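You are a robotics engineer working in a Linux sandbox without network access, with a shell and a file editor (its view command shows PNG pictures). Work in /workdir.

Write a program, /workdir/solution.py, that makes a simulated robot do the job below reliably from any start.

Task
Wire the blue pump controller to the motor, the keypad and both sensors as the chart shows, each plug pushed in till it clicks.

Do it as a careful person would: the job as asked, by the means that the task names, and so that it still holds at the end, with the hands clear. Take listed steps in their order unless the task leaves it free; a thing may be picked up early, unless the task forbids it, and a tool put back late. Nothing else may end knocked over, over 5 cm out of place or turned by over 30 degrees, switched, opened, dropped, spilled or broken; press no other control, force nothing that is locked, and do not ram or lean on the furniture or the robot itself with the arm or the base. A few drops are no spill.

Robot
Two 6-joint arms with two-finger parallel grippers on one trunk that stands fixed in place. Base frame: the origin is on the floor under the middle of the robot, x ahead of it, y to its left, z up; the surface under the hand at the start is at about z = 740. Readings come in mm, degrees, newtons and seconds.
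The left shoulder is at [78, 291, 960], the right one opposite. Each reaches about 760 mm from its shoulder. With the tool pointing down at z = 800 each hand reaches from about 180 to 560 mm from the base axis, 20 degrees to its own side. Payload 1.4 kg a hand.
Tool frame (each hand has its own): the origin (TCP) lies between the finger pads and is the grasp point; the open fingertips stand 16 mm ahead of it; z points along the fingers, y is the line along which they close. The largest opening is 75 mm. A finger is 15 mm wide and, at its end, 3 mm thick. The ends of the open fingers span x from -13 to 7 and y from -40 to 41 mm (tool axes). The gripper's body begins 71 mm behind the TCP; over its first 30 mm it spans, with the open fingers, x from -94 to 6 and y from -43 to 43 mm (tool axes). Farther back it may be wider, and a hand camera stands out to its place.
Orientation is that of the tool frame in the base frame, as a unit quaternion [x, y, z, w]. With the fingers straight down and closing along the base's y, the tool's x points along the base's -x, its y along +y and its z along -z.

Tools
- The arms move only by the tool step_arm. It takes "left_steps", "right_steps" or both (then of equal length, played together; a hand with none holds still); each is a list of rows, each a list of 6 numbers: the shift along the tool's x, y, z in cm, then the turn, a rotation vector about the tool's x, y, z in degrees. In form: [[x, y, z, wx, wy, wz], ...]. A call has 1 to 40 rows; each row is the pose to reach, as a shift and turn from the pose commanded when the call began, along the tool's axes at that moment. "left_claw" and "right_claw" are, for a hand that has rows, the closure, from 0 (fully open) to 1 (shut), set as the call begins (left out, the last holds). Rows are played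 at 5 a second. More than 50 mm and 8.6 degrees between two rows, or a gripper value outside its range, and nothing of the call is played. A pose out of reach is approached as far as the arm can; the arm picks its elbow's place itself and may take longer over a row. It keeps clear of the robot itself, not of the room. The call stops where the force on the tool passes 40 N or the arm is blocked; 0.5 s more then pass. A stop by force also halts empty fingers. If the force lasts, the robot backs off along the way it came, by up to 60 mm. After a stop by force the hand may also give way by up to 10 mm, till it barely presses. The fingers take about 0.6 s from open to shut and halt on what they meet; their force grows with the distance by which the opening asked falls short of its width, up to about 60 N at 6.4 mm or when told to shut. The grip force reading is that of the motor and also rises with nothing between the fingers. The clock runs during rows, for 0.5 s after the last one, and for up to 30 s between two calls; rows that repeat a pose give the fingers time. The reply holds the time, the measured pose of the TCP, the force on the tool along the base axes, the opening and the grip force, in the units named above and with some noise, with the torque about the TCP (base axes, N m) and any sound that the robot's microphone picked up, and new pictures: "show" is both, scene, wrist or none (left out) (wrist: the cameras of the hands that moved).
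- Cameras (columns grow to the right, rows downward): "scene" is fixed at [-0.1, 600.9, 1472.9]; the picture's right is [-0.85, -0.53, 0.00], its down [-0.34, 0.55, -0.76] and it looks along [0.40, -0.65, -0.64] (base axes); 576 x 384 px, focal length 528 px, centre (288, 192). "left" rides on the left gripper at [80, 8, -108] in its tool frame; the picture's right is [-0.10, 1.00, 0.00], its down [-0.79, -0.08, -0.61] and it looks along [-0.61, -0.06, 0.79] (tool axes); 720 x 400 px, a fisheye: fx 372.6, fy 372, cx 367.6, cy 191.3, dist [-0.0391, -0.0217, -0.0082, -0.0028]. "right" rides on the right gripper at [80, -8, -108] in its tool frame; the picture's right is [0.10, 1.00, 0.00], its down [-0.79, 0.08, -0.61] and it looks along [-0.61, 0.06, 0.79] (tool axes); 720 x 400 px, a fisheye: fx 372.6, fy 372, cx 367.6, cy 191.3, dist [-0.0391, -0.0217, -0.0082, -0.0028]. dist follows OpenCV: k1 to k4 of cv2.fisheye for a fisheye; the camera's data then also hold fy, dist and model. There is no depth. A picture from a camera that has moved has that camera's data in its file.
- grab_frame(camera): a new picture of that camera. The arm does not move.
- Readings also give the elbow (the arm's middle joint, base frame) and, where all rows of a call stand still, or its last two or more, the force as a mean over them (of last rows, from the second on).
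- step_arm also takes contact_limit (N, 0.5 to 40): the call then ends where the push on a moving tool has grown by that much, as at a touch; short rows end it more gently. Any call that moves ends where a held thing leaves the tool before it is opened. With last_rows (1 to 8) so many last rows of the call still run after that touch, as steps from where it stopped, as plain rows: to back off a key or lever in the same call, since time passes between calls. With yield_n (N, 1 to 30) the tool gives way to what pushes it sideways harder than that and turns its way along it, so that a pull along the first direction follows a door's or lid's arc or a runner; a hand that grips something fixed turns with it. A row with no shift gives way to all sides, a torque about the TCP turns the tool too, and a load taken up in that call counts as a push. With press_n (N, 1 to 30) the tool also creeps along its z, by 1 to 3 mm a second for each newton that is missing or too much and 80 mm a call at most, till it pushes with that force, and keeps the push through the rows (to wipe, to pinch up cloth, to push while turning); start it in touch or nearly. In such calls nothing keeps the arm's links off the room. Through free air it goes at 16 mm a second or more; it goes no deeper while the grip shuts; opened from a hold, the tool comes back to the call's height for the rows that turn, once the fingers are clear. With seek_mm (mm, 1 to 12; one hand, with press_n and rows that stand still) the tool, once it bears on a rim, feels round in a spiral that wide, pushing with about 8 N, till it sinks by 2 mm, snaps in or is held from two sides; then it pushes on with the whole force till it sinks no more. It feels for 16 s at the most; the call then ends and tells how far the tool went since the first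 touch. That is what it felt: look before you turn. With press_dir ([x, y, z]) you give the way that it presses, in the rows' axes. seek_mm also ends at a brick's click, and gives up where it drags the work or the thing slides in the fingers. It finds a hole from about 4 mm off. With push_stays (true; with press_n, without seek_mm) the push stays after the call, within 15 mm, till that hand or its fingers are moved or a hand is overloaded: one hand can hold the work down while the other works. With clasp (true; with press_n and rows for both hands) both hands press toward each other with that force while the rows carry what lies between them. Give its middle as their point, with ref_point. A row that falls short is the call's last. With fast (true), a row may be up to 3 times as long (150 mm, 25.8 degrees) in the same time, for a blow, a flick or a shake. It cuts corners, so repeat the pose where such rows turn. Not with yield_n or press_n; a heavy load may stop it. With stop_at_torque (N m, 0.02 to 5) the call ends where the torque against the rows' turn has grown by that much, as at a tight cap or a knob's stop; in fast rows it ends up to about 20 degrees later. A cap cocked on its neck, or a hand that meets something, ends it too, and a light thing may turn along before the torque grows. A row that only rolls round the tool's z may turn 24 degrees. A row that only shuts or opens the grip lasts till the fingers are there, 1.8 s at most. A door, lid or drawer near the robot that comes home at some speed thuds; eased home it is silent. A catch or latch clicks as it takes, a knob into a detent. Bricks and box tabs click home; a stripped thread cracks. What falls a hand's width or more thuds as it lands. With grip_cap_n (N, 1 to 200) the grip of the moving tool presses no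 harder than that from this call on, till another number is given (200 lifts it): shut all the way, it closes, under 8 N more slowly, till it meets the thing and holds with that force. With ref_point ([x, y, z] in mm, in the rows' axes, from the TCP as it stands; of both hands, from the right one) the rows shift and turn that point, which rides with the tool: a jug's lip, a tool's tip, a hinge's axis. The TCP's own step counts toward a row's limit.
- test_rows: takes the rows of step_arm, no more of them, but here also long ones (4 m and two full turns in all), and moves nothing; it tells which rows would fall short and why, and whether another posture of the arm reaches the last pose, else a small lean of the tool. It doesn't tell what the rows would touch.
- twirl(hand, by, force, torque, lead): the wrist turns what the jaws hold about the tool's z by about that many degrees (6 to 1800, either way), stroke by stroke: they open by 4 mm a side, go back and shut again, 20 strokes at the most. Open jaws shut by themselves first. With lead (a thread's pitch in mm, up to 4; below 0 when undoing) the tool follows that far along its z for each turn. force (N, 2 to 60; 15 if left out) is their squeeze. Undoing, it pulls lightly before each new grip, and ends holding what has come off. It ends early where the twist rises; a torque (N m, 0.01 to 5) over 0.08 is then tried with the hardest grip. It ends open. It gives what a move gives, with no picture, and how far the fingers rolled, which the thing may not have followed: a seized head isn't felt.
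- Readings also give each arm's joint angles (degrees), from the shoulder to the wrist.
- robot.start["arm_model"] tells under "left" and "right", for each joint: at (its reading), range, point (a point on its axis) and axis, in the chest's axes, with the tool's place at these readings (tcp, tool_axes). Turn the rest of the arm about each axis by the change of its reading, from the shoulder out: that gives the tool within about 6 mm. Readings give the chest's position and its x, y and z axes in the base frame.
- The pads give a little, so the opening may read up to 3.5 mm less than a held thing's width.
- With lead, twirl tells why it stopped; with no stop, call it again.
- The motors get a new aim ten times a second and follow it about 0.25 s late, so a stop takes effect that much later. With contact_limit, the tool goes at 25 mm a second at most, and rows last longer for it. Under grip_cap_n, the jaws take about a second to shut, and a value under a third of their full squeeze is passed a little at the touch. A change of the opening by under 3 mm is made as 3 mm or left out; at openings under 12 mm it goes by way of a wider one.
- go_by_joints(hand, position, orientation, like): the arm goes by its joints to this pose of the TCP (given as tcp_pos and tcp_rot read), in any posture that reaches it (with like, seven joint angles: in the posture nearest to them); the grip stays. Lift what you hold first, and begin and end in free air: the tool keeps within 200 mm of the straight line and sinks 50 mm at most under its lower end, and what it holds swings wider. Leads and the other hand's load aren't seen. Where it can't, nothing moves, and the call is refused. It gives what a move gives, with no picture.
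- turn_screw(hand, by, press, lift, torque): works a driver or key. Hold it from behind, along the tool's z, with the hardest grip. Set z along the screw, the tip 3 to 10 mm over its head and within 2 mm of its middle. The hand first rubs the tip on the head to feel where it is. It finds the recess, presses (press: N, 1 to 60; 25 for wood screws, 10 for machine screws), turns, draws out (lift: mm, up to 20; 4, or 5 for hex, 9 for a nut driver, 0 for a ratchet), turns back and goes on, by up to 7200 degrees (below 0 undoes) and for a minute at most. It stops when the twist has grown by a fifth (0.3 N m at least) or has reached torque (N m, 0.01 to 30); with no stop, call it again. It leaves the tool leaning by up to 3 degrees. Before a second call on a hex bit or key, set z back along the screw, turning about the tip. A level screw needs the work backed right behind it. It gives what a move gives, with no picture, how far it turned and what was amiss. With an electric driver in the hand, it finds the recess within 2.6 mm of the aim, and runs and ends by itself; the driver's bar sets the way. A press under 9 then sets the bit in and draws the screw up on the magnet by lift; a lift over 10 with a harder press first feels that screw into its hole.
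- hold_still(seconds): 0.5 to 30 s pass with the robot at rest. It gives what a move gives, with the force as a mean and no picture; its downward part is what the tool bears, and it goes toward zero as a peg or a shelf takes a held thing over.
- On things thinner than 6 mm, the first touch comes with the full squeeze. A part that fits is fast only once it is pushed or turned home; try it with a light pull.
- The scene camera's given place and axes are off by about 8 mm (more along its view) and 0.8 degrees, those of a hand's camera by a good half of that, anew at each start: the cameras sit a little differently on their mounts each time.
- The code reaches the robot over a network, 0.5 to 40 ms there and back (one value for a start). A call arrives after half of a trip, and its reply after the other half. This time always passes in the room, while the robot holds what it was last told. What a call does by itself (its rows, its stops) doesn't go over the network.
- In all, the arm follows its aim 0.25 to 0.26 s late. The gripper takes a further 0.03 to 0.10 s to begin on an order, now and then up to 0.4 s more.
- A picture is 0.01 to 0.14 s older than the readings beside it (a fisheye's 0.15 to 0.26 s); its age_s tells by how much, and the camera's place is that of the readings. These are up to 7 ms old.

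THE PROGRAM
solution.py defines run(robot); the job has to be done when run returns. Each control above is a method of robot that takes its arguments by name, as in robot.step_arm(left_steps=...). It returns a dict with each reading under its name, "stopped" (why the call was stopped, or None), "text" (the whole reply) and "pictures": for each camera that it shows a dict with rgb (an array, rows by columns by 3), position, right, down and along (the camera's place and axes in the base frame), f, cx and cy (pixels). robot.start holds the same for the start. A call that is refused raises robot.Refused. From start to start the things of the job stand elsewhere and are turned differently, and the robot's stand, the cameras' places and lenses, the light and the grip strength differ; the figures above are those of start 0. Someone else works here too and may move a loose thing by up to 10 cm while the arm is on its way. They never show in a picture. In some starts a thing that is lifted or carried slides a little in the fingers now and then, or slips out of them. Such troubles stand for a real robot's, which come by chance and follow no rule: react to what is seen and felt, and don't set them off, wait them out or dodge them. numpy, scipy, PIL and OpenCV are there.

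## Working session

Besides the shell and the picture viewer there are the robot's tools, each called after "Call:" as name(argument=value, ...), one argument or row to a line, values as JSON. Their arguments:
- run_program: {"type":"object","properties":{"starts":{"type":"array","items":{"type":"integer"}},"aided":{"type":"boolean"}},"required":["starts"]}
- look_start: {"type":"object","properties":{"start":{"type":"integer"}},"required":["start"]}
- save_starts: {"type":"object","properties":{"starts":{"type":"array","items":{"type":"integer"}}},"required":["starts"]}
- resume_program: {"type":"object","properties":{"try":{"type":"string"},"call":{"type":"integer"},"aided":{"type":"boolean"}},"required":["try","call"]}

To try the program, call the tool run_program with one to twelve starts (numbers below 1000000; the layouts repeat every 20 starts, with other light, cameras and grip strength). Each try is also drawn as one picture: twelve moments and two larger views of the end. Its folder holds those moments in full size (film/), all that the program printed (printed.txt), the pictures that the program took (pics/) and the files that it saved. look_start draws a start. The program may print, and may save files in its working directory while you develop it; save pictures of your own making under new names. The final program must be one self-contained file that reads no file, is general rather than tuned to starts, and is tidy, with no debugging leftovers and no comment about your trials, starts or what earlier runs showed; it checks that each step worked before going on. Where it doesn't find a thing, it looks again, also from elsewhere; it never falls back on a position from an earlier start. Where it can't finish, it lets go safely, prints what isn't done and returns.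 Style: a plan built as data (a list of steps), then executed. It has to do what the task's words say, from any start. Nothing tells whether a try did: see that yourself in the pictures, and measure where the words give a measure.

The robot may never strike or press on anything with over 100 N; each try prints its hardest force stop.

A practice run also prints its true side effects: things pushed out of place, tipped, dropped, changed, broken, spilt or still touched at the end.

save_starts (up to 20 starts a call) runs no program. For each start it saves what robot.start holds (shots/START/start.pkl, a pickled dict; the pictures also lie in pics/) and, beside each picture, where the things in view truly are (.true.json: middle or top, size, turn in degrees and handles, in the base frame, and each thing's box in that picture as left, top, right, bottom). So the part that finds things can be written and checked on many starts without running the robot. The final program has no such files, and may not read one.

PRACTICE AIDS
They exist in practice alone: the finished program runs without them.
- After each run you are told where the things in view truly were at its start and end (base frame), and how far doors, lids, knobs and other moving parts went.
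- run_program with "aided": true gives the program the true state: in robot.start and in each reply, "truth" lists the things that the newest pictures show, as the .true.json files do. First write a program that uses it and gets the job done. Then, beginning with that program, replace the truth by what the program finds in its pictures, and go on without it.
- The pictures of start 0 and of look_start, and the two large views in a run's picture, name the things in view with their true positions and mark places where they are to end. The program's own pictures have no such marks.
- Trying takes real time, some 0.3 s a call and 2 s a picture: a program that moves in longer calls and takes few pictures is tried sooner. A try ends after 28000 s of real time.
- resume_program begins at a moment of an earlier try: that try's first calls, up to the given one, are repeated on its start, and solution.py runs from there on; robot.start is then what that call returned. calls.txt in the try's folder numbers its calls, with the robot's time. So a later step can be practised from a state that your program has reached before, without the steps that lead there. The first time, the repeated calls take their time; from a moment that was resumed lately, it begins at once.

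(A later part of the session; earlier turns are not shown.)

```bash
cd /workdir; cat src/c_arm.py src/d_survey.py src/e_room.py
```

```text
# ---------------------------------------------------------------- the arms

JOINTS = [0, 1, 3, 4, 5, 6]                                 # the readings that are real joints
LAG_UP = np.array([0.2, 0.66, 0.3, 0.25, 0.3, 0.26])        # how far friction makes each joint trail its command
LAG_DOWN = np.array([0.2, 0.66, 0.52, 0.38, 0.3, 0.26])
STIFFNESS = np.array([80, 80, 80, 10, 10, 10])              # N m for a radian
MAX_LAG = np.array([0.7, 1.4, 1.25, 1.9, 1.9, 1.3])         # bounds the push of a move that meets something
PLAY = 0.13                                                 # of the first joint, to either side
MIN_ELBOW = 19.0
FULL_OPENING = 75.0
STAND_FRONT, STAND_TOP = 170.0, 858.0                       # the robot keeps its hands out of its stand
FINGER_EDGES = (((6, 3, 16), (-6, 3, 15)), ((6, 7, -8), (-28, 10, -14)),        # from tip to root: x, thickness and z
                ((6, 19, -37), (-53, 21, -37)), ((6, 29, -62), (-89, 29, -55)))


class Trouble(Exception):
    """A step didn't work."""


def hand_pose(x, y, z, yaw, lean):
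    """A tool that points down, leans forward and faces the way yaw."""
    return shift(x, y, z) @ turn(z=yaw) @ turn(y=180 - lean)


def hand_corners(opening):
    """The outermost points of the fingers, the camera and the wrist, in the tool's frame."""
    fingers = [(x, s * (opening / 2 + y), z) for x, y, z in chain(*FINGER_EDGES) for s in (-1, 1)]
    return [*fingers, *product((98,), (-22, 22), (-125, -95)), *product((-90, 0), (-55, 55), (-166,))]


def facing(T):
    """The yaw of a tool's pose."""
    return wrap(heading(T) + 180)


def between(start, end, step, angle):
    """Poses along a straight move that begins and ends gently. The hand never faces backward on it."""
    way, swing = end[:3, 3] - start[:3, 3], facing(end) - facing(start)
    tilt = to_vector(inverse(turn(z=swing) @ start) @ end)[3:]
    count = int(np.pi / 2 * max(np.linalg.norm(way) / step, np.linalg.norm([swing, *tilt]) / angle)) + 1
    return [pose(start[:3, 3] + s * way, (turn(z=s * swing) @ start @ turn(*s * tilt))[:3, :3])
            for s in (1 - np.cos(np.linspace(0, np.pi, count + 1)[1:])) / 2]


class Arm:
    """One arm. Poses passed in and out are true ones: the readings corrected by `error`."""

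    def __init__(self, robot, side):
        self.robot, self.side, self.sign = robot, side, 1 if side == "left" else -1
        model, chest = robot.start["arm_model"][side], np.round(robot.start["chest position"])
        self.model_joints = np.array(model["at"])[JOINTS]
        self.limits = np.array(model["range"])[JOINTS]
        self.points = np.array(model["point"])[JOINTS] + chest
        self.axes = unit(np.array(model["axis"])[JOINTS])
        self.model_tool = pose(model["tcp"] + chest, Rotation.from_matrix(np.array(model["tool_axes"]).T).as_matrix())
        self.error = np.zeros(6)        # true joint angles less read ones
        self.play = 0.0
        self.joints = self.model_joints
        self.read(robot.start)
        self.command = self.joints
        self.adrift = False             # whether the robot's own command may differ from this one
        self.mount = inverse(self.forward(self.joints)) @ Picture(robot.start["pictures"][side]).read_pose

    def linkage(self, joints):
        T, points, axes = np.eye(4), [], []
        for point, axis, angle in zip(self.points, self.axes, joints - self.model_joints):
            points.append(apply(T, point))
            axes.append(T[:3, :3] @ axis)
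            link = turn(*(axis * angle))
            link[:3, 3] = point - link[:3, :3] @ point
            T = T @ link
        return T @ self.model_tool, np.array(points), np.array(axes)

    def forward(self, joints):
        return self.linkage(joints)[0]

    def jacobian(self, joints):
        """The tool's shift and turn, in the base's axes, for a degree of each joint."""
        T, points, axes = self.linkage(joints)
        return np.vstack([np.radians(np.cross(axes, T[:3, 3] - points)).T, axes.T])

    def joints_for(self, T, near, spare=-2.0):
        """The joint angles that put the tool at T, so far within their limits, or None."""
        joints = np.array(near, float)
        for _ in range(30):
            now = self.forward(joints)
            miss = np.r_[T[:3, 3] - now[:3, 3], to_vector(T @ inverse(now))[3:]]
            if abs(miss).max() < 1e-3:
                read = joints - self.error
                free = ((read > self.limits[:, 0] + spare) & (read < self.limits[:, 1] - spare)).all()
                return joints if free and read[2] > MIN_ELBOW + spare else None
            change = np.linalg.solve(self.jacobian(joints), miss)
            joints += change * min(1, 15 / abs(change).max())
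        return None

    def reaches(self, *poses, opening=FULL_OPENING, elbow=0.0):
        """Whether the tool gets to all the poses, clear of the stand and with the elbow bent so far."""
        for T in poses:
            joints = self.joints_for(T, self.model_joints, 3) if abs(facing(T)) < 150 else None
            if joints is None or joints[2] - self.error[2] < elbow:
                return False
            x, _, z = apply(self.forward(joints - self.error), hand_corners(opening)).T
            if ((x < STAND_FRONT) & (z < STAND_TOP)).any():
                return False
        return True

    @property
    def true_joints(self):
        return self.joints + self.error + (self.play, 0, 0, 0, 0, 0)

    @property
    def tool(self):
        return self.forward(self.true_joints)

    @property
    def camera(self):
        return self.tool @ self.mount

    def read(self, reply):
        """Takes in a reply. The tool's place is read finer than the joints, so it refines them."""
        joints = np.array(reply[f"{self.side}_joint angles"])[JOINTS]
        J, miss = self.jacobian(joints)[:3], reply[f"{self.side}_tcp_pos"] - self.forward(joints)[:3, 3]
        joints += J.T @ np.linalg.solve(J @ J.T + 8 * np.eye(3), miss)
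        self.play = float(np.clip(self.play - (joints[0] - self.joints[0]), -PLAY, PLAY))
        self.joints, self.reply = joints, reply
        self.opening = reply[f"{self.side}_opening"]
        self.force = np.array(reply.get(f"{self.side}_mean force", reply[f"{self.side}_force"]))

    def send(self, commands, opening=None, look=False, **options):
        """Plays joint commands as rows. With look it gives a picture from the last."""
        if opening is not None:
            options[f"{self.side}_claw"] = float(np.clip(1 - opening / FULL_OPENING, 0, 1))
        path, stretch = [self.command], 3 if options.get("fast") else 1
        for joints in np.clip(commands + commands[-1:] * 2 * look, *self.limits.T):
            way = to_vector(inverse(self.forward(path[-1])) @ self.forward(joints))
            count = int(max(np.linalg.norm(way[:3]) / 45, np.linalg.norm(way[3:]) / 7.5) / stretch) + 1
            path += list(np.linspace(path[-1], joints, count + 1)[1:])
        for first in range(1, len(path), 40):
            part, origin = path[first:first + 40], inverse(self.forward(self.command))
            options[f"{self.side}_steps"] = [(to_vector(origin @ self.forward(joints)) / (10, 10, 10, 1, 1, 1)).tolist()
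                                             for joints in part]
            self.read(self.robot.step_arm(show="wrist" if look and first + 40 >= len(path) else "none", **options))
            self.command = part[-1]
            if self.reply["stopped"] or "out of reach" in self.reply["text"]:
                self.command, self.adrift = self.joints, True
                raise Trouble(f"the {self.side} arm stopped short: {self.reply['stopped'] or 'out of reach'}")
        return Picture(self.reply["pictures"][self.side]) if look else None

    def commands_along(self, poses):
        """Joint commands that lead through the poses, each ahead by what friction holds back.
        Poses on the way that are out of reach are left out."""
        commands, joints, play = [], self.true_joints, self.play
        lag = np.clip(self.command - self.joints, -MAX_LAG, MAX_LAG)
        for T in poses:
            aim = self.joints_for(T, joints)
            if aim is None:
                aim = self.joints_for(T, self.model_joints)
            if aim is None:
                if T is poses[-1]:
                    raise Trouble(f"the {self.side} arm doesn't reach {T[:3, 3].round()}")
                continue
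            change, joints = aim - joints, aim
            lag = np.clip(lag + 8 * change, np.minimum(lag, -LAG_DOWN), np.maximum(lag, LAG_UP))
            play = float(np.clip(play - 8 * change[0], -PLAY, PLAY))
            commands.append(joints - self.error - (play, 0, 0, 0, 0, 0) + lag)
        return commands

    def move(self, *waypoints, opening=None, step=30, look=False):
        """Goes through the waypoints in straight lines, by at most `step` a row."""
        poses = [self.tool]
        for T in waypoints:
            poses += between(poses[-1], T, step, step / 6)
        return self.send(self.commands_along(poses[1:]), opening, look)

    def windup(self, joints, point, force):
        """By how much the soft joints' commands must lead for a point of the tool to push with a force."""
        T, points, axes = self.linkage(joints)
        torques = np.cross(axes, apply(T, point) - points) @ force / 1000
        return np.degrees(torques / STIFFNESS)

    def miss(self, T):
        return to_vector(inverse(T) @ self.tool)

    def settle(self, T, tolerance):
        """Corrects the tool's place where the readings put it too far from T."""
        for _ in range(3):
            if np.linalg.norm(self.miss(T)[:3]) > tolerance:
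                self.move(T, step=6)

    def come_down(self, T):
        """Lowers the tool to T. It makes corrections from a little above, so as not to drag on what is below."""
        self.move(T, step=6)
        for tolerance in (2.5, 4):
            if np.linalg.norm(self.miss(T)[:3]) > tolerance:
                self.move(shift(z=5) @ T, T, step=6)
        if np.linalg.norm(self.miss(T)[:3]) > 7:
            raise Trouble(f"the {self.side} hand is held up on its way down")

    def restate(self):
        """In free air, gives the robot the command anew as a pose in the base's frame."""
        T = self.forward(self.command)
        self.read(self.robot.go_by_joints(hand=self.side, position=T[:3, 3].tolist(),
                                          orientation=Rotation.from_matrix(T[:3, :3]).as_quat().tolist(),
                                          like=np.insert(self.command, 2, 0).tolist()))
        self.adrift = False

    def hold(self, rows=1, opening=None, look=False):
        return self.send([self.command] * rows, opening, look)


# ---------------------------------------------------------------- where things truly are

JOINT_SPREAD = 2.0              # of the joints' errors that stay
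SLACK_SPREAD = 0.12             # of those that change as the arm moves
MOUNT_SPREAD = (3, 3, 5.5, 0.3, 0.3, 0.3)
SIGHT = 380.0                   # farther devices are too small in a picture to be measured


def covered(picture, arm, shapes=()):
    """The pixels that the hand covers, or one of the convex shapes, given in the base's frame."""
    fingers = [apply(arm.tool, [(x, s * (arm.opening / 2 + y), z) for x, y, z in FINGER_HULL]) for s in (-1, 1)]
    mask = np.zeros(picture.rgb.shape[:2], np.uint8)
    for shape in [*fingers, *shapes]:
        rim = picture.project(apply(inverse(arm.camera), shape)).astype(np.int32)
        cv2.fillConvexPoly(mask, cv2.convexHull(rim), 1)
    mask[int(picture.project(apply(inverse(arm.mount), PALM))[1]):] = 1
    return mask


class Survey:
    """A Kalman filter over the devices' places, the arms' joint errors and the cameras' mounts."""

    def __init__(self, arms):
        self.parts, spreads = {}, []
        for key, spread in ([(name, (300, 300, 0.5)) for name in DEVICES]
                            + [((arm.side, part), spread) for arm in arms for part, spread in
                               (("joints", [JOINT_SPREAD] * 6), ("slack", [SLACK_SPREAD] * 6), ("mount", MOUNT_SPREAD))]):
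            self.parts[key] = slice(len(spreads), len(spreads) + len(spread))
            spreads += spread
        self.state = np.zeros(len(spreads))
        self.covariance = np.diag(np.square(spreads, dtype=float))
        yaws = [self.parts[name].start + 2 for name in DEVICES]
        self.covariance[np.ix_(yaws, yaws)] += 4.0 ** 2
        self.arms = arms
        self.given_mounts = {arm.side: arm.mount for arm in arms}
        self.last_joints = {arm.side: arm.joints for arm in arms}
        self.found, self.occupied = set(), set()

    def device(self, name, state=None):
        x, y, yaw = (self.state if state is None else state)[self.parts[name]]
        return shift(x, y, TABLE + SOCKET_HEIGHT) @ turn(z=yaw)

    def socket(self, name, colour):
        """A socket's mouth; x points into it."""
        return self.device(name) @ shift(y=DEVICES[name].sockets[colour])

    def seat(self, name, colour):
        """The pose of a plug that is home."""
        return self.socket(name, colour) @ shift(x=-PLUG_LENGTH / 2)

    def mount(self, arm, state):
        return self.given_mounts[arm.side] @ from_vector(state[self.parts[arm.side, "mount"]])

    def joint_error(self, arm, state):
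        return state[self.parts[arm.side, "joints"]] + state[self.parts[arm.side, "slack"]]

    def view(self, arm, state):
        """The base as the arm's camera sees it."""
        joints = arm.true_joints - arm.error + self.joint_error(arm, state)
        return inverse(arm.forward(joints) @ self.mount(arm, state))

    def adopt(self, state, information=None):
        self.state = state
        if information is not None:
            self.covariance = np.linalg.inv(information)
        for arm in self.arms:
            arm.error, arm.mount = self.joint_error(arm, state), self.mount(arm, state)

    def age(self, arm):
        """Forgets the slack by as much as the arm has moved since its last picture."""
        kept = np.ones(len(self.state))
        kept[self.parts[arm.side, "slack"]] = 0.95 * np.exp(-abs(arm.joints - self.last_joints[arm.side]).max() / 15)
        self.covariance = self.covariance * np.outer(kept, kept) + np.diag((1 - kept ** 2) * SLACK_SPREAD ** 2)
        self.last_joints[arm.side] = arm.joints
        self.adopt(self.state * kept)

    def fit_mount(self, arm, picture):
        """Finds the camera's place on the hand from its view of the fingers. Gives whether it did."""
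        outline, part = finger_outline(arm.opening), self.parts[arm.side, "mount"]
        prior, fits = np.diag(1 / np.square(MOUNT_SPREAD)), []

        def tool(v):
            return inverse(self.given_mounts[arm.side] @ from_vector(v))

        for depth in (-10, -5, 0, 5, 10):
            v = np.array([0, 0, depth, 0, 0, 0.0])
            offset = picture.search(outline, tool(v), 30)
            for scales, reach in (((100, 3), 4), ((3, 3), 4), ((3, 3), 3), ((3, 3), 3)):
                match, offset = picture.match(outline, tool(v), reach, offset), (0, 0)
                for scale in scales if len(match.points) > 10 else ():
                    v, information = solve(lambda u: match.errors(picture, tool(u)) / 0.6, v, 0 * v, prior, scale)
            if match.share > 0.6:
                fits.append((match.share, v, information))
        if fits:
            _, self.state[part], information = max(fits, key=lambda fit: fit[0])
            self.covariance[part, part] = np.linalg.inv(information)
            self.adopt(self.state)
        return bool(fits)

    def discover(self, arm, picture):
        """Picks out devices by their sockets: the controller has four in a row, each other one has one.
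        Gives whether the controller was in view."""
        frames = find_frames(picture, arm.camera)
        eye, sockets = arm.camera[:3, 3], DEVICES["controller"].sockets

        def row(seed_colour, seed):
            level = [(colour, place, eye + (place - eye) * (seed[0] - eye[0]) / (place[0] - eye[0]))
                     for colour, place in frames]
            return [("controller", colour, place) for colour, place, at in level
                    if np.linalg.norm(at - seed - (0, sockets[colour] - sockets[seed_colour], 0)) < 14]

        sightings = max((row(*frame) for frame in frames), key=len, default=[])
        if len(sightings) < 3:
            return False
        middle = np.mean([place[1] - sockets[colour] for _, colour, place in sightings])
        for name, device in DEVICES.items():
            sightings += [(name, colour, place) for colour, place in frames if name != "controller"
                          and colour in device.sockets and abs(place[1] - middle) > 125][:1]
        pixels = picture.project(apply(inverse(arm.camera), [place for _, _, place in sightings]))
        for name, colour, place in sightings:
            if name not in self.found:
                self.state[self.parts[name]][:2] = place[0], place[1] - DEVICES[name].sockets[colour]
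                self.found.add(name)

        def errors(state):
            places = [apply(self.device(name, state), (0, DEVICES[name].sockets[colour], 0)) for name, colour, _ in sightings]
            return (picture.project(apply(self.view(arm, state), places)) - pixels).ravel() / 2

        state, prior = self.state, np.linalg.inv(self.covariance)
        for scale in (100, 100, 10, 3):
            state, information = solve(errors, state, self.state, prior, scale)
        self.adopt(state, information)
        return True

    def refine(self, arm, picture, held=()):
        """Fits the fronts of the known devices to a picture. Gives, for each, the share that was seen."""
        self.age(arm)
        outlines, offsets = {}, {}
        plugs = [apply(self.seat(name, colour), plug_corners(colour, -1.5)) for name, colour in self.occupied]
        hidden = covered(picture, arm, [*plugs, *held])
        for name in sorted(self.found):
            outline, T = device_outline(name), self.view(arm, self.state) @ self.device(name)
            pixels, eye = picture.draw(outline, T)[0], inverse(T)[:3, 3]
            visible = picture.contains(pixels) & (picture.sample(pixels, hidden, cv2.INTER_NEAREST) == 0)
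            if visible.sum() > 15 and unit(eye)[0] < -0.45 and np.linalg.norm(eye) < SIGHT:
                outlines[name] = outline.part(visible)
                offsets[name] = picture.search(outlines[name], T, 9)
        state, prior, matches = self.state, np.linalg.inv(self.covariance), {}

        def errors(state):
            view = self.view(arm, state)
            return np.concatenate([match.errors(picture, view @ self.device(name, state)) for name, match in matches.items()])

        for reach, scales in ((4, (5, 2)), (3, (1.5,)), (2, (1,))):
            view = self.view(arm, state)
            matches = {name: picture.match(outline, view @ self.device(name, state), reach, offsets.pop(name, (0, 0)))
                       for name, outline in outlines.items()}
            if sum(len(match.points) for match in matches.values()) < 15:
                return {}
            for scale in scales:
                state, information = solve(errors, state, self.state, prior, scale)
        self.adopt(state, information)
        return {name: match.share for name, match in matches.items()}


# ---------------------------------------------------------------- room for the hand

LOW_GRIP = 18.0                 # the tool's height over the mat with the fingertips just clear of it
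HIGH_GRIP = 21.5                # and with them clear of the cords
PAD_LENGTH = 22.0               # along which a leaning finger meets the plug
GRIP_BACK = 8.0                 # of a leaning tool behind the middle of the plug's body
EASY_ELBOW = 36.0               # a straighter arm doesn't keep to its command closely enough for a grasp
MAX_ROLL = 40.0                 # of a hand that takes a plug off the mat
SQUARING = 30.0                 # a plug that is rolled by less against the fingers is turned square as they shut
CELL = 2.0                      # of the map of the mat


def solid(corners):
    """Points that fill the convex body with these corners."""
    a, b = np.array(list(corners), float)[np.array(np.triu_indices(8, 1))]
    return np.vstack([a + (b - a) * s for s in np.linspace(0, 1, 9)])


def hand_shape(arm, opening):
    """Points that fill the gripper and its camera, in the tool's frame."""
    fingers = [solid((x, s * (opening / 2 + y), z) for x, thickness, z in lower + upper for y in (0, thickness))
               for lower, upper in zip(FINGER_EDGES, FINGER_EDGES[1:]) for s in (-1, 1)]
    body = solid(product((-94, 6), (-45, 45), (-230, -71)))
    camera = apply(arm.mount, solid(product((-18, 18), (-18, 18), (-40, 4))))
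    return np.vstack([*fingers, body, camera])


@dataclass
class Obstacle:
    """A block that reaches down to the table, and the distance to keep from it."""
    pose: np.ndarray
    xs: tuple
    half_width: float
    top: float
    margin: float

    def spare(self, points):
        x, y, z = apply(inverse(self.pose), points).T
        outside = np.array([np.maximum(self.xs[0] - x, x - self.xs[1]), abs(y) - self.half_width, z - self.top])
        return np.linalg.norm(outside.clip(0), axis=0).min() - self.margin


def plug_obstacle(colour, T, cord=0, margin=3):
    """A plug, with so much of its cord."""
    lead = LEADS[colour]
    ends = (-PLUG_LENGTH / 2 - SLEEVE_LENGTH - cord, PLUG_LENGTH / 2 + lead.nose)
    return Obstacle(level(T), ends, lead.width / 2, lead.height / 2, margin)


def fixed_obstacles(survey):
    """The devices and the plugs that are in them."""
    devices = [Obstacle(survey.device(name), (start, 200), half_width, top, 5)
               for name in survey.found for start, half_width, top in DEVICES[name].bulk]
    plugs = [plug_obstacle(colour, survey.seat(name, colour), 30) for name, colour in survey.occupied]
    return devices + plugs


def is_clear(points, obstacles, spare=0.0):
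    return all(obstacle.spare(points) > spare for obstacle in obstacles)


class MatMap:
    """Where the pictures have shown bare mat before the devices, and where cords."""

    def __init__(self, controller):
        self.frame = controller @ shift(-360, -500, 2 - SOCKET_HEIGHT)
        x, y = np.meshgrid(np.arange(0, 356, CELL), np.arange(0, 1000, CELL))
        self.places = apply(self.frame, np.stack([x, y, 0 * x], -1))
        self.bare, self.cords = np.zeros((2, *x.shape), np.float32)

    def update(self, arm, picture, plugs):
        """Takes in a picture, but for what the hand and the plugs hide."""
        places = apply(inverse(arm.camera), self.places)
        pixels = picture.project(places)
        in_view = picture.contains(pixels) & (np.linalg.norm(places, axis=-1) < SIGHT)
        past_hand, seen = (in_view & (picture.sample(pixels, covered(picture, arm, shapes), cv2.INTER_NEAREST) == 0)
                           for shapes in ([], [plug_hull(plug.colour, plug.pose, 1.5) for plug in plugs]))
        coloured = np.max([picture.masks[colour] for colour in LEADS], axis=0)
        self.bare[seen] = picture.sample(pixels, picture.masks["mat"])[seen]
        self.cords[past_hand] = (picture.sample(pixels, coloured) * seen)[past_hand]

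    def patch(self, layer, T, xs, half_width):
        """A layer's cells in a rectangle round the pose T."""
        x, y = np.meshgrid(np.arange(*xs, CELL), np.arange(-half_width, half_width + 1, CELL))
        cells = apply(inverse(self.frame) @ level(T), np.stack([x, y, 0 * x], -1))[..., :2] / CELL
        return cv2.remap(layer, cells.astype(np.float32), None, cv2.INTER_LINEAR)

    def is_bare(self, colour, T):
        """Whether a plug at T would lie on bare mat, with room for the fingers."""
        return self.patch(self.bare, T, (-28, 29), LEADS[colour].width / 2 + 16).mean() > 0.98

    def cord_under(self, grasp, T):
        """Whether the fingers would catch a cord as they take a plug at T."""
        middle = -3 if grasp.lean else -grasp.back
        return self.patch(self.cords, T, (middle - 11, middle + 12), grasp.opening / 2 + 4).sum() > 4


@dataclass
class Grasp:
    """A way to take a plug that lies on the mat."""
    arm: Arm
    opening: float
    lean: float = 0.0           # forward, along the plug
    back: float = 0.0           # of the tool behind the middle of the plug's body
    roll: float = 0.0           # about the plug's length
    skew: float = 0.0           # about the vertical

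    def tool(self, T, above=0.0):
        """The tool's pose for a plug at T, or on the way there."""
        height = TABLE + (LOW_GRIP if self.lean else HIGH_GRIP) - T[2, 3]
        height += self.opening / 2 * np.radians(abs(self.roll))
        return level(T) @ turn(x=self.roll) @ hand_pose(-self.back, 0, height + above, self.skew, self.lean)

    def grip(self, T):
        """The pose that the plug will have in the tool's frame."""
        return squared(inverse(self.tool(T)) @ T)

    def has_room(self, T, obstacles, spare=0.0):
        return is_clear(apply(self.tool(T), hand_shape(self.arm, self.opening)), obstacles, spare)

    def squares(self, T):
        """Whether the fingers meet two faces of a plug at T: its sides, if it is to be plugged in."""
        twist = roll_of(T) - self.roll
        return abs(self.roll) < MAX_ROLL and abs(twist if self.lean else wrap(4 * twist) / 4) < SQUARING

    def fits(self, T, obstacles, spare=0.0):
        return (self.squares(T) and self.has_room(T, obstacles, spare)
                and self.arm.reaches(self.tool(T), self.tool(T, 70), opening=self.opening, elbow=EASY_ELBOW))


def squared(grip):
    """A plug's pose in the tool's frame once the flat fingers have centred it and turned it square."""
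    side = 1 + np.argmax(abs(grip[1, 1:3]))
    axes = grip[:3, :3] * [[1], [0], [1]]
    axes[:, side] = (0, np.sign(grip[1, side]), 0)
    u, _, v = np.linalg.svd(axes)
    return pose(grip[:3, 3] * (1, 0, 1), u @ v)
```

```bash
cd /workdir; sed -n 1,330p src/f_job.py
```

```text
# ---------------------------------------------------------------- the work

TRAVEL = TABLE + 110            # of the empty hand
CARRY = TABLE + 80              # of the hand with a plug
LEANS = (35, 30, 40, 26)        # of the hand while it holds a plug level for its socket
CLEARANCES = (20, 14, 10)       # by how much the fingers open wider than the plug
LEANING_GRASPS = sorted(((clearance, lean, roll, skew) for clearance, lean, roll, skew
                         in product(CLEARANCES, LEANS, (0, 8, -8, 15, -15), (0, 12, -12, 22, -22))
                         if abs(roll) + abs(skew) <= 30),       # more of both would hold the plug by its top edge
                        key=lambda way: -way[0] / 3 + LEANS.index(way[1]) / 2 + abs(way[2]) / 3 + abs(way[3]) / 5)
SURVEY_VIEWS = ((130, 150, 890, 0, 33), (90, 250, 835, 0, 35), (80, 130, 850, -45, 25),    # before the controller,
                (90, 40, 830, 0, 38), (100, 20, 850, 30, 25))                              # beside it, z, yaw, lean
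APPROACH = ((60, 50, 25), (30, 0, 12), (12, 0, 0))      # of the plug's nose before its socket, beside it and over it
AIMS = ((0, 0), (0, 0), (0, 1.3), (0, -1.3), (1.3, 0), (-1.3, 0))      # beside and over the socket's middle
SAG = 0.5                       # by which the arm falls short in height on its last small steps
ENTRIES = ((14, 0), (18, 0), (18, 5), (18, -5))         # force and roll of the pushes that get the nose in
STROKES = ((18, 0, 0), (22, 0, 0), (28, 0, 0),          # force, pitch and yaw of those that get the plug home
           (28, 2, 0), (28, -2, 0), (28, 0, 1.5), (28, 0, -1.5), (31, 4, 0), (31, -4, 0))
SEATING = 22                    # force of the push that follows the click
PULLS = (8, 14, 20, 26)
SNUG = (1.5, 0.3, 1.2, 0.4, 1.5, 0.4)       # how far a held plug may be from where it was taken
SLID = (5, 0.3, 5, 0.4, 12, 0.4)            # and after it has slid
SURE = 1.75                     # score of a plug that was seen well
ASIDE = 205.0                   # so far before the devices a plug is clear of the cords of the inner leads
SOCKET_VIEWS = ((70, 65, 12), (70, 65, 25), (60, 45, 35))       # of the tool before a socket, over it, and its lean


def lifted(T, height):
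    return shift(z=max(height - T[2, 3], 0)) @ T


def view_of(x, y):
    """The tool's pose from which its camera looks down on a place of the mat."""
    lean = np.interp(x, (250, 450), (-10, 10))
    return hand_pose(x - 30 - 3 * lean, y, TABLE + 150, 0, lean)


@dataclass
class Hold:
    """A plug between an arm's fingers."""
    arm: Arm
    colour: str
    taken: np.ndarray           # its pose in the tool's frame, as it was taken
    grip: np.ndarray            # and as it was last seen
    device: str = None          # at whose socket it is
    clicked: bool = False

    @property
    def pose(self):
        return self.arm.tool @ self.grip

    @property
    def gap(self):
        """By how much the fingers stand wider than the plug."""
        lead = LEADS[self.colour]
        return self.arm.opening - abs(self.grip[1, 1:3]) @ (lead.width, lead.height)

    @property
    def is_lost(self):
        return self.gap < -4

    @property
    def wide(self):
        """The opening that frees the plug."""
        return LEADS[self.colour].width + 12

    def tool(self, T):
        """The tool's pose that puts the plug at T."""
        return T @ inverse(self.grip)

    def lowered(self, tool):
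        """A pose of the tool, brought down till the plug or the hand is just over the mat."""
        points = np.vstack([hand_shape(self.arm, self.wide), apply(self.grip, plug_corners(self.colour))])
        return shift(z=TABLE + 1.3 - apply(tool, points)[:, 2].min()) @ tool

    def releases(self, T):
        """The tool's poses from which the plug comes to lie flat at T.
        One that is held by its top and bottom is let go tilted, so that it topples."""
        rolls = (35, -35, 145, -145) if abs(self.grip[1, 2]) > 0.7 else (0,)
        tools = [self.tool(T @ turn(x=roll)) for roll in rolls]
        return [self.lowered(tool) for tool in tools if tool[2, 2] < 0]


class Job:
    def __init__(self, robot):
        self.robot = robot
        self.arms = {side: Arm(robot, side) for side in ("left", "right")}
        self.survey = Survey(list(self.arms.values()))
        self.mounted = set()        # sides whose camera has been measured on the hand
        self.calibrated = set()     # and whose arm has been measured against the devices
        self.loose = []             # the other plugs that were last seen on the mat
        self.mat = None
        self.hold = None
        self.fetches = Counter()    # how often a plug has been fetched for each socket
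        self.home_marks = {}        # how far each plug seemed to stand out once it was home

    # ------------------------------------------------------------ getting about

    @property
    def controller(self):
        return self.survey.device("controller")

    def travel(self, arm, T, **options):
        """Goes to T over the top of everything."""
        height = CARRY if self.hold else TRAVEL
        ends = [lifted(U, height) for U in (arm.tool, T) if U[2, 3] < height - 5]
        return arm.move(*ends, T, **options)

    def park(self, side):
        arm = self.arms[side]
        T = hand_pose(290, arm.sign * 380, TABLE + 220, 0, 10)
        if np.linalg.norm(arm.miss(T)[:3]) > 40:
            self.travel(arm, T)
        if arm.adrift:
            arm.restate()

    def use(self, arm):
        """Gives an arm, with the other one out of its way."""
        self.park("left" if arm.side == "right" else "right")
        return arm

    def arm_for(self, colour):
        """The arm on whose side of the controller a lead's device stands."""
        side = "left" if self.survey.device(CHART[colour])[1, 3] > self.controller[1, 3] else "right"
        if CHART[colour] not in self.survey.found or side not in self.calibrated:
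            raise Trouble(f"the {CHART[colour]} hasn't been found")
        return self.arms[side]

    def inward(self, device, colour):
        """1 where a lead's other socket is to the left of the one in this device, else -1."""
        return self.arm_for(colour).sign * (1 if device == "controller" else -1)

    def look(self, arm, picture):
        held = [apply(self.hold.pose, plug_corners(self.hold.colour, -4))] if self.hold else []
        before = arm.tool  # dev
        shares = self.survey.refine(arm, picture, held)
        print("look", {k[:4]: round(v, 2) for k, v in shares.items()}, arm.tool[:3, 3] - before[:3, 3])  # dev
        return shares

    # ------------------------------------------------------------ finding things

    def learn_devices(self, side):
        """Finds the devices on one side, and calibrates that side's arm against them."""
        arm = self.use(self.arms[side])
        if side in self.mounted or self.survey.fit_mount(arm, Picture(self.robot.start["pictures"][side])):
            self.mounted.add(side)
        for x, y in product((390, 320), (120, 10, 230, -100)):
            picture = self.travel(arm, hand_pose(x, arm.sign * y, TABLE + 150, 0, 33), look=True)
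            if side in self.mounted or self.survey.fit_mount(arm, picture):
                self.mounted.add(side)
                if self.survey.discover(arm, picture):
                    self.look(arm, picture)
                    break
        else:
            raise Trouble("the controller wasn't found")
        for back, beside, z, yaw, lean in SURVEY_VIEWS:
            T = hand_pose(self.controller[0, 3] - back, self.controller[1, 3] + arm.sign * beside, z, arm.sign * yaw, lean)
            if arm.reaches(T):
                picture = arm.move(T, look=True)
                if len(self.survey.found) < len(DEVICES):
                    self.survey.discover(arm, picture)
                self.look(arm, picture)
        self.calibrated.add(side)
        print({name: self.survey.state[self.survey.parts[name]] for name in self.survey.found}, arm.error)  # dev

    def find_remaining_devices(self):
        """Looks from other places while a device is missing."""
        for side, back, beside in product(sorted(self.calibrated), (160, 220, 110), (140, 210)):
            arm = self.arms[side]
            T = hand_pose(self.controller[0, 3] - back, self.controller[1, 3] + arm.sign * beside, TABLE + 130, 0, 38)
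            if len(self.survey.found) < len(DEVICES) and arm.reaches(T):
                picture = self.travel(self.use(arm), T, look=True)
                self.survey.discover(arm, picture)
                self.look(arm, picture)
        if len(self.survey.found) < len(DEVICES):
            raise Trouble("not found: " + ", ".join(sorted(set(DEVICES) - self.survey.found)))

    def plugs_in(self, arm, picture):
        """The loose plugs that a picture shows."""
        eye = arm.camera[:3, 3]
        seats = [self.survey.seat(name, colour)[:3, 3] for name, colour in self.survey.occupied]
        return [plug for colour in LEADS if self.loose_ends(colour)
                for plug in find_plugs(picture, arm.camera, colour, self.controller[0, 3])
                if all(np.linalg.norm(np.cross(seat - eye, unit(plug.place - eye))) > 14 for seat in seats)]

    def loose_ends(self, colour):
        return 2 - sum(colour == other for _, other in self.survey.occupied)

    def search(self, colour):
        """Looks over the mat until it has seen a lead's loose plugs."""
        arm, (front, middle) = self.use(self.arm_for(colour)), self.controller[:2, 3]
        self.loose, self.mat, plugs = [], MatMap(self.controller), []
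        for beside in (100, -50, 250, -200, 380):
            for T in (view_of(front - back, middle + arm.sign * beside) for back in (100, 220)):
                if arm.reaches(T):
                    picture = self.travel(arm, T, opening=FULL_OPENING, look=True)
                    self.look(arm, picture)
                    self.loose = distinct(self.loose + self.plugs_in(arm, picture))
                    self.mat.update(arm, picture, self.loose)
            print("seen", [(p.colour, p.place[:2].round(), round(heading(p.pose)), round(roll_of(p.pose)), round(p.score, 2)) for p in self.loose])  # dev
            plugs = [plug for plug in self.loose if plug.colour == colour][:self.loose_ends(colour)]
            if sum(plug.score > SURE for plug in plugs) == self.loose_ends(colour):
                break
        if not plugs:
            raise Trouble(f"no loose {colour} plug was found")
        return [plug for plug in plugs if plug.score > SURE] or plugs

    def find(self, device, colour, laid=None):
        """The loose plug that was laid at a pose, or else the one that gets to a device without its cord
        crossing itself. Where that one is hemmed in, the lead's other plug will do."""
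        plugs = self.search(colour)
        if laid is None:
            way = sum(plug.pose[:3, 0] for plug in plugs)
            plugs.sort(key=lambda plug: self.inward(device, colour) * np.cross(way, plug.place)[2])
        else:
            plugs.sort(key=lambda plug: np.linalg.norm(plug.place - laid[:3, 3]))
        chosen = next(filter(self.has_grasp, plugs), plugs[0])
        self.loose = [plug for plug in self.loose if plug is not chosen]
        return chosen

    # ------------------------------------------------------------ taking a plug

    def obstacles(self, plug, margin=3):
        """What the hand has to keep clear of at a plug, and by how much of the other loose ones."""
        others = [plug_obstacle(other.colour, other.pose, margin=margin) for other in self.loose if other is not plug]
        return fixed_obstacles(self.survey) + others

    def leaning_grasps(self, colour, T, obstacles, spare=0.0, plain=False):
        """The grasps with which a plug at T can go into either of its sockets, the best first."""
        arm = self.arm_for(colour)
        seats = [self.survey.seat(name, colour) for name in (CHART[colour], "controller")]
        rolled = roll_of(T)
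        for clearance, lean, roll, skew in LEANING_GRASPS:
            opening = LEADS[colour].width + clearance + PAD_LENGTH * np.radians(abs(skew))
            grasp = Grasp(arm, opening, lean, GRIP_BACK, roll + rolled - np.clip(rolled, -20, 20), skew)
            if (not (plain and (roll or skew)) and grasp.fits(T, obstacles, spare)
                    and arm.reaches(*(seat @ inverse(grasp.grip(T)) for seat in seats))):
                yield grasp

    def upright_grasps(self, plug, obstacles):
        """The grasps from above with which a plug can be moved, the best first."""
        colour, T = plug.colour, plug.pose
        arms = sorted((self.arms[side] for side in self.calibrated), key=lambda arm: arm is not self.arm_for(colour))
        for roll, arm, skew in product((0, 12, -12, 22, -22), arms, (0, 180)):
            grasps = [Grasp(arm, LEADS[colour].width + clearance, 0, back, roll, skew)
                      for clearance, back in product(CLEARANCES, (0, 8, -8))]
            grasps.sort(key=lambda grasp: self.mat.cord_under(grasp, T))
            yield from islice((grasp for grasp in grasps if grasp.fits(T, obstacles)), 1)

    def has_grasp(self, plug):
        obstacles = self.obstacles(plug)
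        return any(self.upright_grasps(plug, obstacles)) or any(self.leaning_grasps(plug.colour, plug.pose, obstacles))

    def distance(self, T):
        """How far a pose is before the row of devices."""
        return -(inverse(self.controller) @ T)[0, 3]

    def free_spot(self, hold, near, distances=None):
        """The tool's pose that lays a held plug close to `near`, where it can be taken well; or None.
        A springy cord undoes a turn, so the plug is turned as little as can be. It takes the lead's other
        plug along when it is drawn lengthwise, but only in part when it is moved sideways."""
        colour, arm, way = hold.colour, hold.arm, level(near)[:2, 0]
        hand, body = hand_shape(arm, hold.wide), solid(plug_corners(colour))
        others = [plug_obstacle(plug.colour, plug.pose) for plug in self.loose if plug.colour != colour]
        others += fixed_obstacles(self.survey)
        least, most = distances or (70, max(self.distance(near), 160))
        steps, turns = np.arange(-144, 145, 12), sorted(range(-120, 121, 30), key=abs)
        moves = sorted(np.array(list(product(steps, steps))), key=lambda move: np.hypot(*move) - 0.4 * way @ move)
        for twist, plain, move in product(turns, (True, False), moves):
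            T = lying_pose(colour, near[:2, 3] + move, heading(near) + twist)
            if abs(heading(T)) > 125 or not least <= self.distance(T) <= most or not self.mat.is_bare(colour, T):
                continue
            drawn = way * (way @ move)
            obstacles = others + [plug_obstacle(colour, shift(*drawn + share * (move - drawn)) @ plug.pose)
                                  for plug in self.loose if plug.colour == colour for share in (0, 0.5)]
            for tool in hold.releases(T) if is_clear(apply(T, body), obstacles, 12) else ():
                if (is_clear(apply(tool, hand), obstacles)
                        and arm.reaches(tool, shift(z=60) @ tool, opening=hold.wide, elbow=EASY_ELBOW)
                        and any(self.leaning_grasps(colour, T, obstacles, 3, plain))):
                    return tool
        return None

    def moving_grasp(self, plug, near, distances):
        """A grasp with which a plug can be laid out close to `near`. At need a finger may nudge another loose plug."""
        for margin in (3, 0, -np.inf):
            obstacles = self.obstacles(plug, margin)
            for grasp in chain(self.upright_grasps(plug, obstacles),
                               islice(self.leaning_grasps(plug.colour, plug.pose, obstacles), 1)):
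                grip = grasp.grip(plug.pose)
                if self.free_spot(Hold(grasp.arm, plug.colour, grip, grip), near, distances) is not None:
                    return grasp
        raise Trouble(f"no hand has room at the {plug.colour} plug")

    def home_in(self, plug, grasp, above):
        """Looks at a plug from so far above a grasp, and corrects its pose."""
        arm, colour, T = self.use(grasp.arm), plug.colour, grasp.tool(plug.pose, above)
        near = np.linalg.norm(arm.miss(T)[:3]) < 40
        if T[0, 3] < STAND_FRONT + 90:      # the robot keeps clear of its stand by the opening that a move begins with
            arm.hold(3, opening=grasp.opening)
        picture = (Arm.move if near else self.travel)(arm, T, opening=grasp.opening, look=True)
        self.look(arm, picture)
        T, share, body = fit_lying(picture, arm.camera, colour, plug.place, heading(plug.pose), 20, 2.0)
        print("hover", round(share, 2), round(body, 2), to_vector(inverse(plug.pose) @ T), T[:3, 3], round(heading(T)), round(roll_of(T)))  # dev
        if share < 0.75 and min(share, body) < 0.5:     # glare can hide its colour, but not its rim
            raise Trouble(f"the {colour} plug isn't where it was seen")
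        self.mat.update(arm, picture, [*self.loose, Plug(colour, T, share)])
        plug.pose = lying_pose(colour, T[:3, 3], heading(T), roll_of(T) * (abs(roll_of(T)) > 10))
        dump(self, plug)  # dev

    def pick(self, plug, grasp):
        """Takes a plug that the hand hovers over, and lifts it."""
        arm, colour = grasp.arm, plug.colour
        print("pick", colour, plug.place, round(heading(plug.pose)), arm.side, grasp.opening, grasp.lean, grasp.back, grasp.roll, grasp.skew)  # dev
        self.home_in(plug, grasp, 20)
        if not grasp.has_room(plug.pose, fixed_obstacles(self.survey), -4):
            raise Trouble(f"the hand has no room at the {colour} plug")
        arm.settle(grasp.tool(plug.pose, 20), 4)
        arm.come_down(grasp.tool(plug.pose))
        if grasp.roll:      # the lower fingertip lets the hand farther down once it has come in
            narrow = replace(grasp, opening=LEADS[colour].width + 5)
            arm.hold(2, opening=narrow.opening)
            arm.move(narrow.tool(plug.pose), step=6)
        print("miss", arm.miss(grasp.tool(plug.pose)), arm.force)  # dev
        arm.hold(4, opening=0)
        rolls = (0,) if grasp.lean else (0, np.copysign(90, roll_of(plug.pose)))
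        grips = [squared(inverse(arm.tool) @ level(plug.pose) @ turn(x=grasp.roll + roll)) for roll in rolls]
        hold = min((Hold(arm, colour, grip, grip) for grip in grips), key=lambda hold: abs(hold.gap + 1))
        if not -2.3 < hold.gap < (-0.25 if grasp.lean else 2):
```

```bash
cd /workdir; sed -n 330,600p src/f_job.py; cat src/g_plan.py
```

```text
        if not -2.3 < hold.gap < (-0.25 if grasp.lean else 2):
            opening = arm.opening
            arm.hold(3, opening=grasp.opening)
            raise Trouble(f"the fingers shut to {opening:.1f} mm on the {colour} plug")
        self.hold = hold
        self.measure_grip(arm.move(grasp.tool(plug.pose, CARRY - arm.tool[2, 3]), step=15, look=True))

    def measure_grip(self, picture):
        """Finds how the plug sits between the fingers."""
        hold = self.hold
        (grip, share), (slid, slid_share) = (
            fit_plug(picture, hold.colour, inverse(hold.arm.mount), hold.taken, spread, span, 2.0)
            for spread, span in ((SNUG, 10), (SLID, 25)))
        print("grip", round(share, 2), to_vector(inverse(hold.taken) @ grip), round(slid_share, 2), to_vector(inverse(hold.taken) @ slid), hold.arm.opening, apply(inverse(grip), (0, 0, 0)))  # dev
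        if slid_share > share + 0.12:
            hold.taken, grip, share = slid, slid, slid_share
        if share < 0.3 or hold.is_lost or hold.gap > 2:
            raise Trouble(f"the {hold.colour} plug isn't seen between the fingers")
        hold.grip = grip

    def set_down(self, near, distances=None):
        """Lays the held plug on a free spot close to `near`, or else below the hand. Gives its pose."""
        hold, arm = self.hold, self.hold.arm
        tool = self.free_spot(hold, near, distances)
        if tool is None:
            tool = hold.lowered(shift(x=min(self.distance(hold.pose) - 110, 0)) @ arm.tool)
        print("set down", (tool @ hold.grip)[:3, 3], round(heading(tool @ hold.grip)), round(roll_of(tool @ hold.grip)))  # dev
        self.travel(arm, shift(z=10) @ tool, step=20)
        arm.move(tool, step=6)
        self.let_go()
        return tool @ hold.grip

    def let_go(self):
        """Opens the fingers and draws them up, along their faces."""
        hold, arm, self.hold = self.hold, self.hold.arm, None
        if hold.device:
            self.survey.occupied.add((hold.device, hold.colour))
        arm.send([arm.joints] * 4, opening=hold.wide)
        arm.move(arm.tool @ shift(*35 * unit(arm.tool[2, :3] * (1, 0, 1))), step=12)

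    def lay_out(self, plug, near, distances=None):
        """Moves a plug to a free spot close to `near`, and gives its pose there."""
        grasp = self.moving_grasp(plug, near, distances)
        self.home_in(plug, grasp, 45)
        if not grasp.fits(plug.pose, self.obstacles(plug), -2):
            grasp = self.moving_grasp(plug, near, distances)
        self.pick(plug, grasp)
        return self.set_down(near, distances)

    def fetch(self, device, colour):
        """Takes the plug for a socket with the leaning hand. Where that can't be done, it lays the plug out first.
        One that keeps failing, or that its cord twists over again, is laid before the socket for a fresh start."""
        self.fetches[device, colour] += 1
        laid, stubborn = None, self.fetches[device, colour] % 3 == 0
        for last in (False, False, True):
            plug = self.find(device, colour, laid)
            grasp = None if stubborn else next(self.leaning_grasps(colour, plug.pose, self.obstacles(plug)), None)
            if grasp:
                self.home_in(plug, grasp, 45)
                for grasp in self.leaning_grasps(colour, plug.pose, self.obstacles(plug)):
                    if last or not self.mat.cord_under(grasp, plug.pose):
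                        return self.pick(plug, grasp)
            if not last:
                stubborn |= laid is not None and abs(roll_of(plug.pose)) > 45
                laid = self.lay_out(plug, self.survey.socket(device, colour) @ shift(x=-130) if stubborn else plug.pose)
                stubborn = False
        raise Trouble(f"the {colour} plug couldn't be laid out")

    def put_aside(self, colour):
        """Gets a lead's loose plug out from where the cords of the inner leads will lie."""
        sign = self.arm_for(colour).sign
        near = self.controller @ shift(-ASIDE - 25, sign * 120) @ turn(z=-sign * 90)
        for last in (False, False, True):
            plug = self.find("controller", colour)
            if self.distance(plug.pose) > ASIDE - 15 * last:
                return
            if not last:
                self.lay_out(plug, near, (ASIDE + 5, ASIDE + 40))
        raise Trouble(f"the {colour} plug doesn't stay aside")

    # ------------------------------------------------------------ plugging it in

    def aim(self, device, gap, beside=0.0, over=0.0, roll=0.0, pitch=0.0, yaw=0.0):
        """The tool's pose that holds the plug's nose so far before its socket."""
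        hold = self.hold
        nose = self.survey.socket(device, hold.colour) @ shift(-gap, beside, over) @ turn(roll, pitch, yaw)
        return hold.tool(nose @ shift(-LEADS[hold.colour].nose - PLUG_LENGTH / 2))

    def nose(self):
        """Where the readings put the held plug's nose: inside its socket, beside its middle and over it."""
        hold = self.hold
        mouth = self.survey.socket(hold.device, hold.colour)
        return apply(inverse(mouth) @ hold.pose, (PLUG_LENGTH / 2 + LEADS[hold.colour].nose, 0, 0))

    def check_grip(self, device):
        """Makes sure that the pads have enough of the held plug, and that the hand has room once it is home."""
        hold = self.hold
        back, _, over = inverse(hold.grip)[:3, 3]
        hand = apply(hold.tool(self.survey.seat(device, hold.colour)), hand_shape(hold.arm, hold.arm.opening))
        print("room", round(min(o.spare(hand) for o in fixed_obstacles(self.survey)), 1))  # dev
        if back < -14 or over > 16 or not is_clear(hand, fixed_obstacles(self.survey), -3):
            raise Trouble(f"the {hold.colour} plug has slid in the fingers")

    def line_up(self, device, views):
        """Brings the held plug before its socket, measuring both at each stop. It comes from the side of
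        the lead's other socket, so that the other plug stays on that side and not under this one."""
        arm, side = self.hold.arm, self.inward(device, self.hold.colour)
        for gap, beside, over in views:
            T = self.aim(device, gap, side * beside, over)
            picture = arm.move(T, step=30 if beside else 10, look=True)
            print("lined", arm.miss(T), arm.force)  # dev
            if np.linalg.norm(arm.miss(T)[:3]) > 12:
                raise Trouble(f"the {self.hold.colour} plug is held back")
            self.look(arm, picture)
            self.measure_grip(picture)
            self.check_grip(device)

    def feed(self, device, offset):
        """Slides the plug's nose up to its socket, and lightly against it."""
        hold = self.hold
        hold.device = device
        for gap in (6, 3, 0, -3, -3, -3):
            hold.arm.move(shift(z=SAG) @ self.aim(device, gap, *offset), step=3)
            depth, astray = self.nose()[0], np.linalg.norm(self.nose()[1:] - offset)
            print("feed", gap, self.nose(), to_vector(inverse(self.survey.seat(device, hold.colour)) @ hold.pose)[3:], truth(hold.arm, hold))  # dev
            if gap < 0 and (astray < 1 or depth > 2):
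                break
        if astray > 5 or hold.is_lost:
            raise Trouble(f"the {hold.colour} plug hasn't got to its socket")

    def commands_for(self, gap, forces, *aim):
        """Joint commands with which the held plug, so far before its socket, pushes along its axis with these forces."""
        hold, arm = self.hold, self.hold.arm
        joints = arm.joints_for(self.aim(hold.device, gap, *aim), arm.true_joints)
        if joints is None:
            raise Trouble(f"the {arm.side} arm doesn't reach the {hold.device}")
        nose = apply(hold.grip, (PLUG_LENGTH / 2 + LEADS[hold.colour].nose, 0, 0))
        way = self.survey.seat(hold.device, hold.colour)[:3, 0]
        return [joints - arm.error + arm.windup(joints, nose, way * force) for force in forces]

    def stroke(self, peak, *aim):
        """One short push along the socket's axis. Gives whether the plug has clicked."""
        hold, crest = self.hold, [peak] * 2 if peak < 24 else [peak / 2 + 5, peak, peak / 2 + 5]
        try:
            hold.arm.send(self.commands_for(-self.nose()[0] - 1, [5, 10, *crest, 10, 6, 3, 0, 0], *aim), fast=True)
        finally:
            hold.clicked |= hold.arm.reply.get("heard") in ("snap", "click")
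            print("stroke", peak, aim, self.nose(), to_vector(inverse(self.survey.seat(hold.device, hold.colour)) @ hold.pose)[3:], hold.arm.reply.get("heard"), hold.arm.opening, truth(hold.arm, hold))  # dev
        return hold.clicked

    def push_home(self, offset):
        """Pushes ever harder. It twists a plug that catches at the socket's mouth and rocks one that binds
        inside. Gives whether it clicked."""
        for peak, roll in ENTRIES:
            if self.stroke(peak, *offset, roll):
                return True
            if self.nose()[0] > 3.5:
                return any(self.stroke(force, *offset, roll, *tilt) for force, *tilt in STROKES)
        return False

    def withdraw(self):
        """Draws the held plug out of its socket, pulling ever harder."""
        hold = self.hold
        for pull in PULLS:
            pulling = self.commands_for(-self.nose()[0], (-pull / 2, -pull, -pull)) if self.nose()[0] > 0 else []
            hold.arm.send(pulling + self.commands_for(20, (0, 0)), fast=True)
            print("pull", pull, self.nose(), hold.arm.opening, truth(hold.arm, hold))  # dev
            if self.nose()[0] < -8:
                hold.device = None
                return
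        raise Trouble(f"the {hold.colour} plug is stuck in the {hold.device}")

    def insert(self, device):
        """Puts the held plug into its socket, aiming a little differently each time it doesn't go in."""
        views = APPROACH
        for offset in AIMS:
            self.line_up(device, views)
            self.feed(device, offset)
            if self.push_home(offset):
                self.stroke(SEATING, *offset)
                return self.let_go()
            self.withdraw()
            views = APPROACH[1:]
        raise Trouble(f"the {self.hold.colour} plug doesn't go into the {device}")

    def protrusion(self, device, colour):
        """How far a plug stands out of its socket, or None where it isn't seen there."""
        arm = self.use(self.arm_for(colour))
        for back, over, lean in SOCKET_VIEWS:
            view = self.survey.socket(device, colour) @ hand_pose(-back, 0, over, 0, lean)
            if arm.reaches(view):
                picture = self.travel(arm, view, opening=FULL_OPENING, look=True)
                self.look(arm, picture)
                score, out = fit_seated(picture, arm.camera, colour, self.survey.seat(device, colour))
                print("check", device, colour, round(score, 2), round(out, 2))  # dev
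                if score > 0.85:
                    return out
        return None

    def press_again(self, device, colour, out):
        """Takes hold of a plug that stands so far out of its socket, and pushes it home."""
        arm, T = self.arm_for(colour), self.survey.seat(device, colour) @ shift(x=-out)
        grasp = Grasp(arm, LEADS[colour].width + 12, LEANS[0], GRIP_BACK)
        tool = T @ inverse(grasp.grip(lying_pose(colour, (0, 0), 0)))
        self.travel(arm, shift(z=30) @ tool, opening=grasp.opening)
        arm.come_down(tool)
        arm.hold(4, opening=0)
        grip = squared(inverse(arm.tool) @ T)
        self.hold = Hold(arm, colour, grip, grip, device)
        for force, *tilt in STROKES[:5] if abs(self.hold.gap + 1) < 2 else ():
            if self.stroke(force, 0, 0, 0, *tilt):
                break
        self.let_go()

    def is_home(self, device, colour):
        """Looks whether a plug is in its socket, and presses it once more where it has come out a little."""
        mark = self.home_marks.get((device, colour), np.inf)
        out = self.protrusion(device, colour)
        if out is not None and out > min(mark + 1.2, 2.0):
            self.press_again(device, colour, out)
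            out = self.protrusion(device, colour)
        if out is None:
            self.survey.occupied.discard((device, colour))
            return False
        if out > 3:
            raise Trouble(f"the {colour} plug stands {out:.0f} mm out of the {device}")
        self.home_marks[device, colour] = out
        return True

    def connect(self, device, colour):
        """Plugs a lead into a device, unless it is seen to be home there."""
        if (device, colour) in self.survey.occupied and self.is_home(device, colour):
            return
        self.fetch(device, colour)
        self.insert(device)
        if not self.is_home(device, colour):
            raise Trouble(f"the {colour} plug hasn't stayed in the {device}")

    def make_safe(self):
        """Frees the hands after a step has failed."""
        hold = self.hold
        if hold and not hold.is_lost and not (hold.clicked and self.nose()[0] > 5):
            try:
                if hold.device:
                    self.withdraw()
                self.set_down(hold.pose)
            except Trouble as trouble:
                print(f"Letting go where the plug is: {trouble}")
        if self.hold:
            self.let_go()
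        for side, arm in self.arms.items():
            if arm.adrift:
                self.park(side)
            elif arm.tool[2, 3] < CARRY:
                arm.move(lifted(arm.tool, TRAVEL), step=20)


# ---------------------------------------------------------------- the plan

CHART = {"yellow": "keypad", "blue": "pressure sensor", "red": "motor", "white": "flow sensor"}
OUTER_LEADS, INNER_LEADS = ("white", "red"), ("blue", "yellow")
ATTEMPTS = 5


@dataclass
class Step:
    goal: str
    action: object
    arguments: tuple


def make_plan():
    """The outer leads are closed last, so that no plug has to be fetched from under a fixed cord."""
    def plug_in(colour, name):
        return Step(f"plug the {colour} lead into the {name}", Job.connect, (name, colour))

    sides = ("left", "right")
    plan = [Step(f"find the devices with the {side} hand", Job.learn_devices, (side,)) for side in sides]
    plan += [Step("find all five devices", Job.find_remaining_devices, ())]
    for colour in OUTER_LEADS:
        plan += [plug_in(colour, CHART[colour]), Step(f"put the other {colour} plug aside", Job.put_aside, (colour,))]
    for colour in INNER_LEADS:
        plan += [plug_in(colour, CHART[colour]), plug_in(colour, "controller")]
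    plan += [plug_in(colour, "controller") for colour in reversed(OUTER_LEADS)]
    plan += [Step(f"see that the {colour} plug is home in the {name}", Job.connect, (name, colour))
             for colour in ("white", "blue", "yellow", "red") for name in (CHART[colour], "controller")]
    return plan + [Step(f"take the {side} hand clear", Job.park, (side,)) for side in sides]


def carry_out(job, step):
    """Tries a step until it works. Gives whether it did."""
    print("STEP", step.goal)  # dev
    for _ in range(ATTEMPTS):
        try:
            job.make_safe()
            step.action(job, *step.arguments)
            return True
        except (Trouble, job.robot.Refused) as trouble:
            print(f"Couldn't {step.goal}: {trouble}")
    return False


def run(robot):
    job, undone = Job(robot), {}
    for step in make_plan():
        if carry_out(job, step):
            undone.pop((step.action, step.arguments), None)
        else:
            undone.setdefault((step.action, step.arguments), step.goal)
    print("Not done: " + "; ".join(undone.values()) if undone else "All four leads are plugged in.")
```

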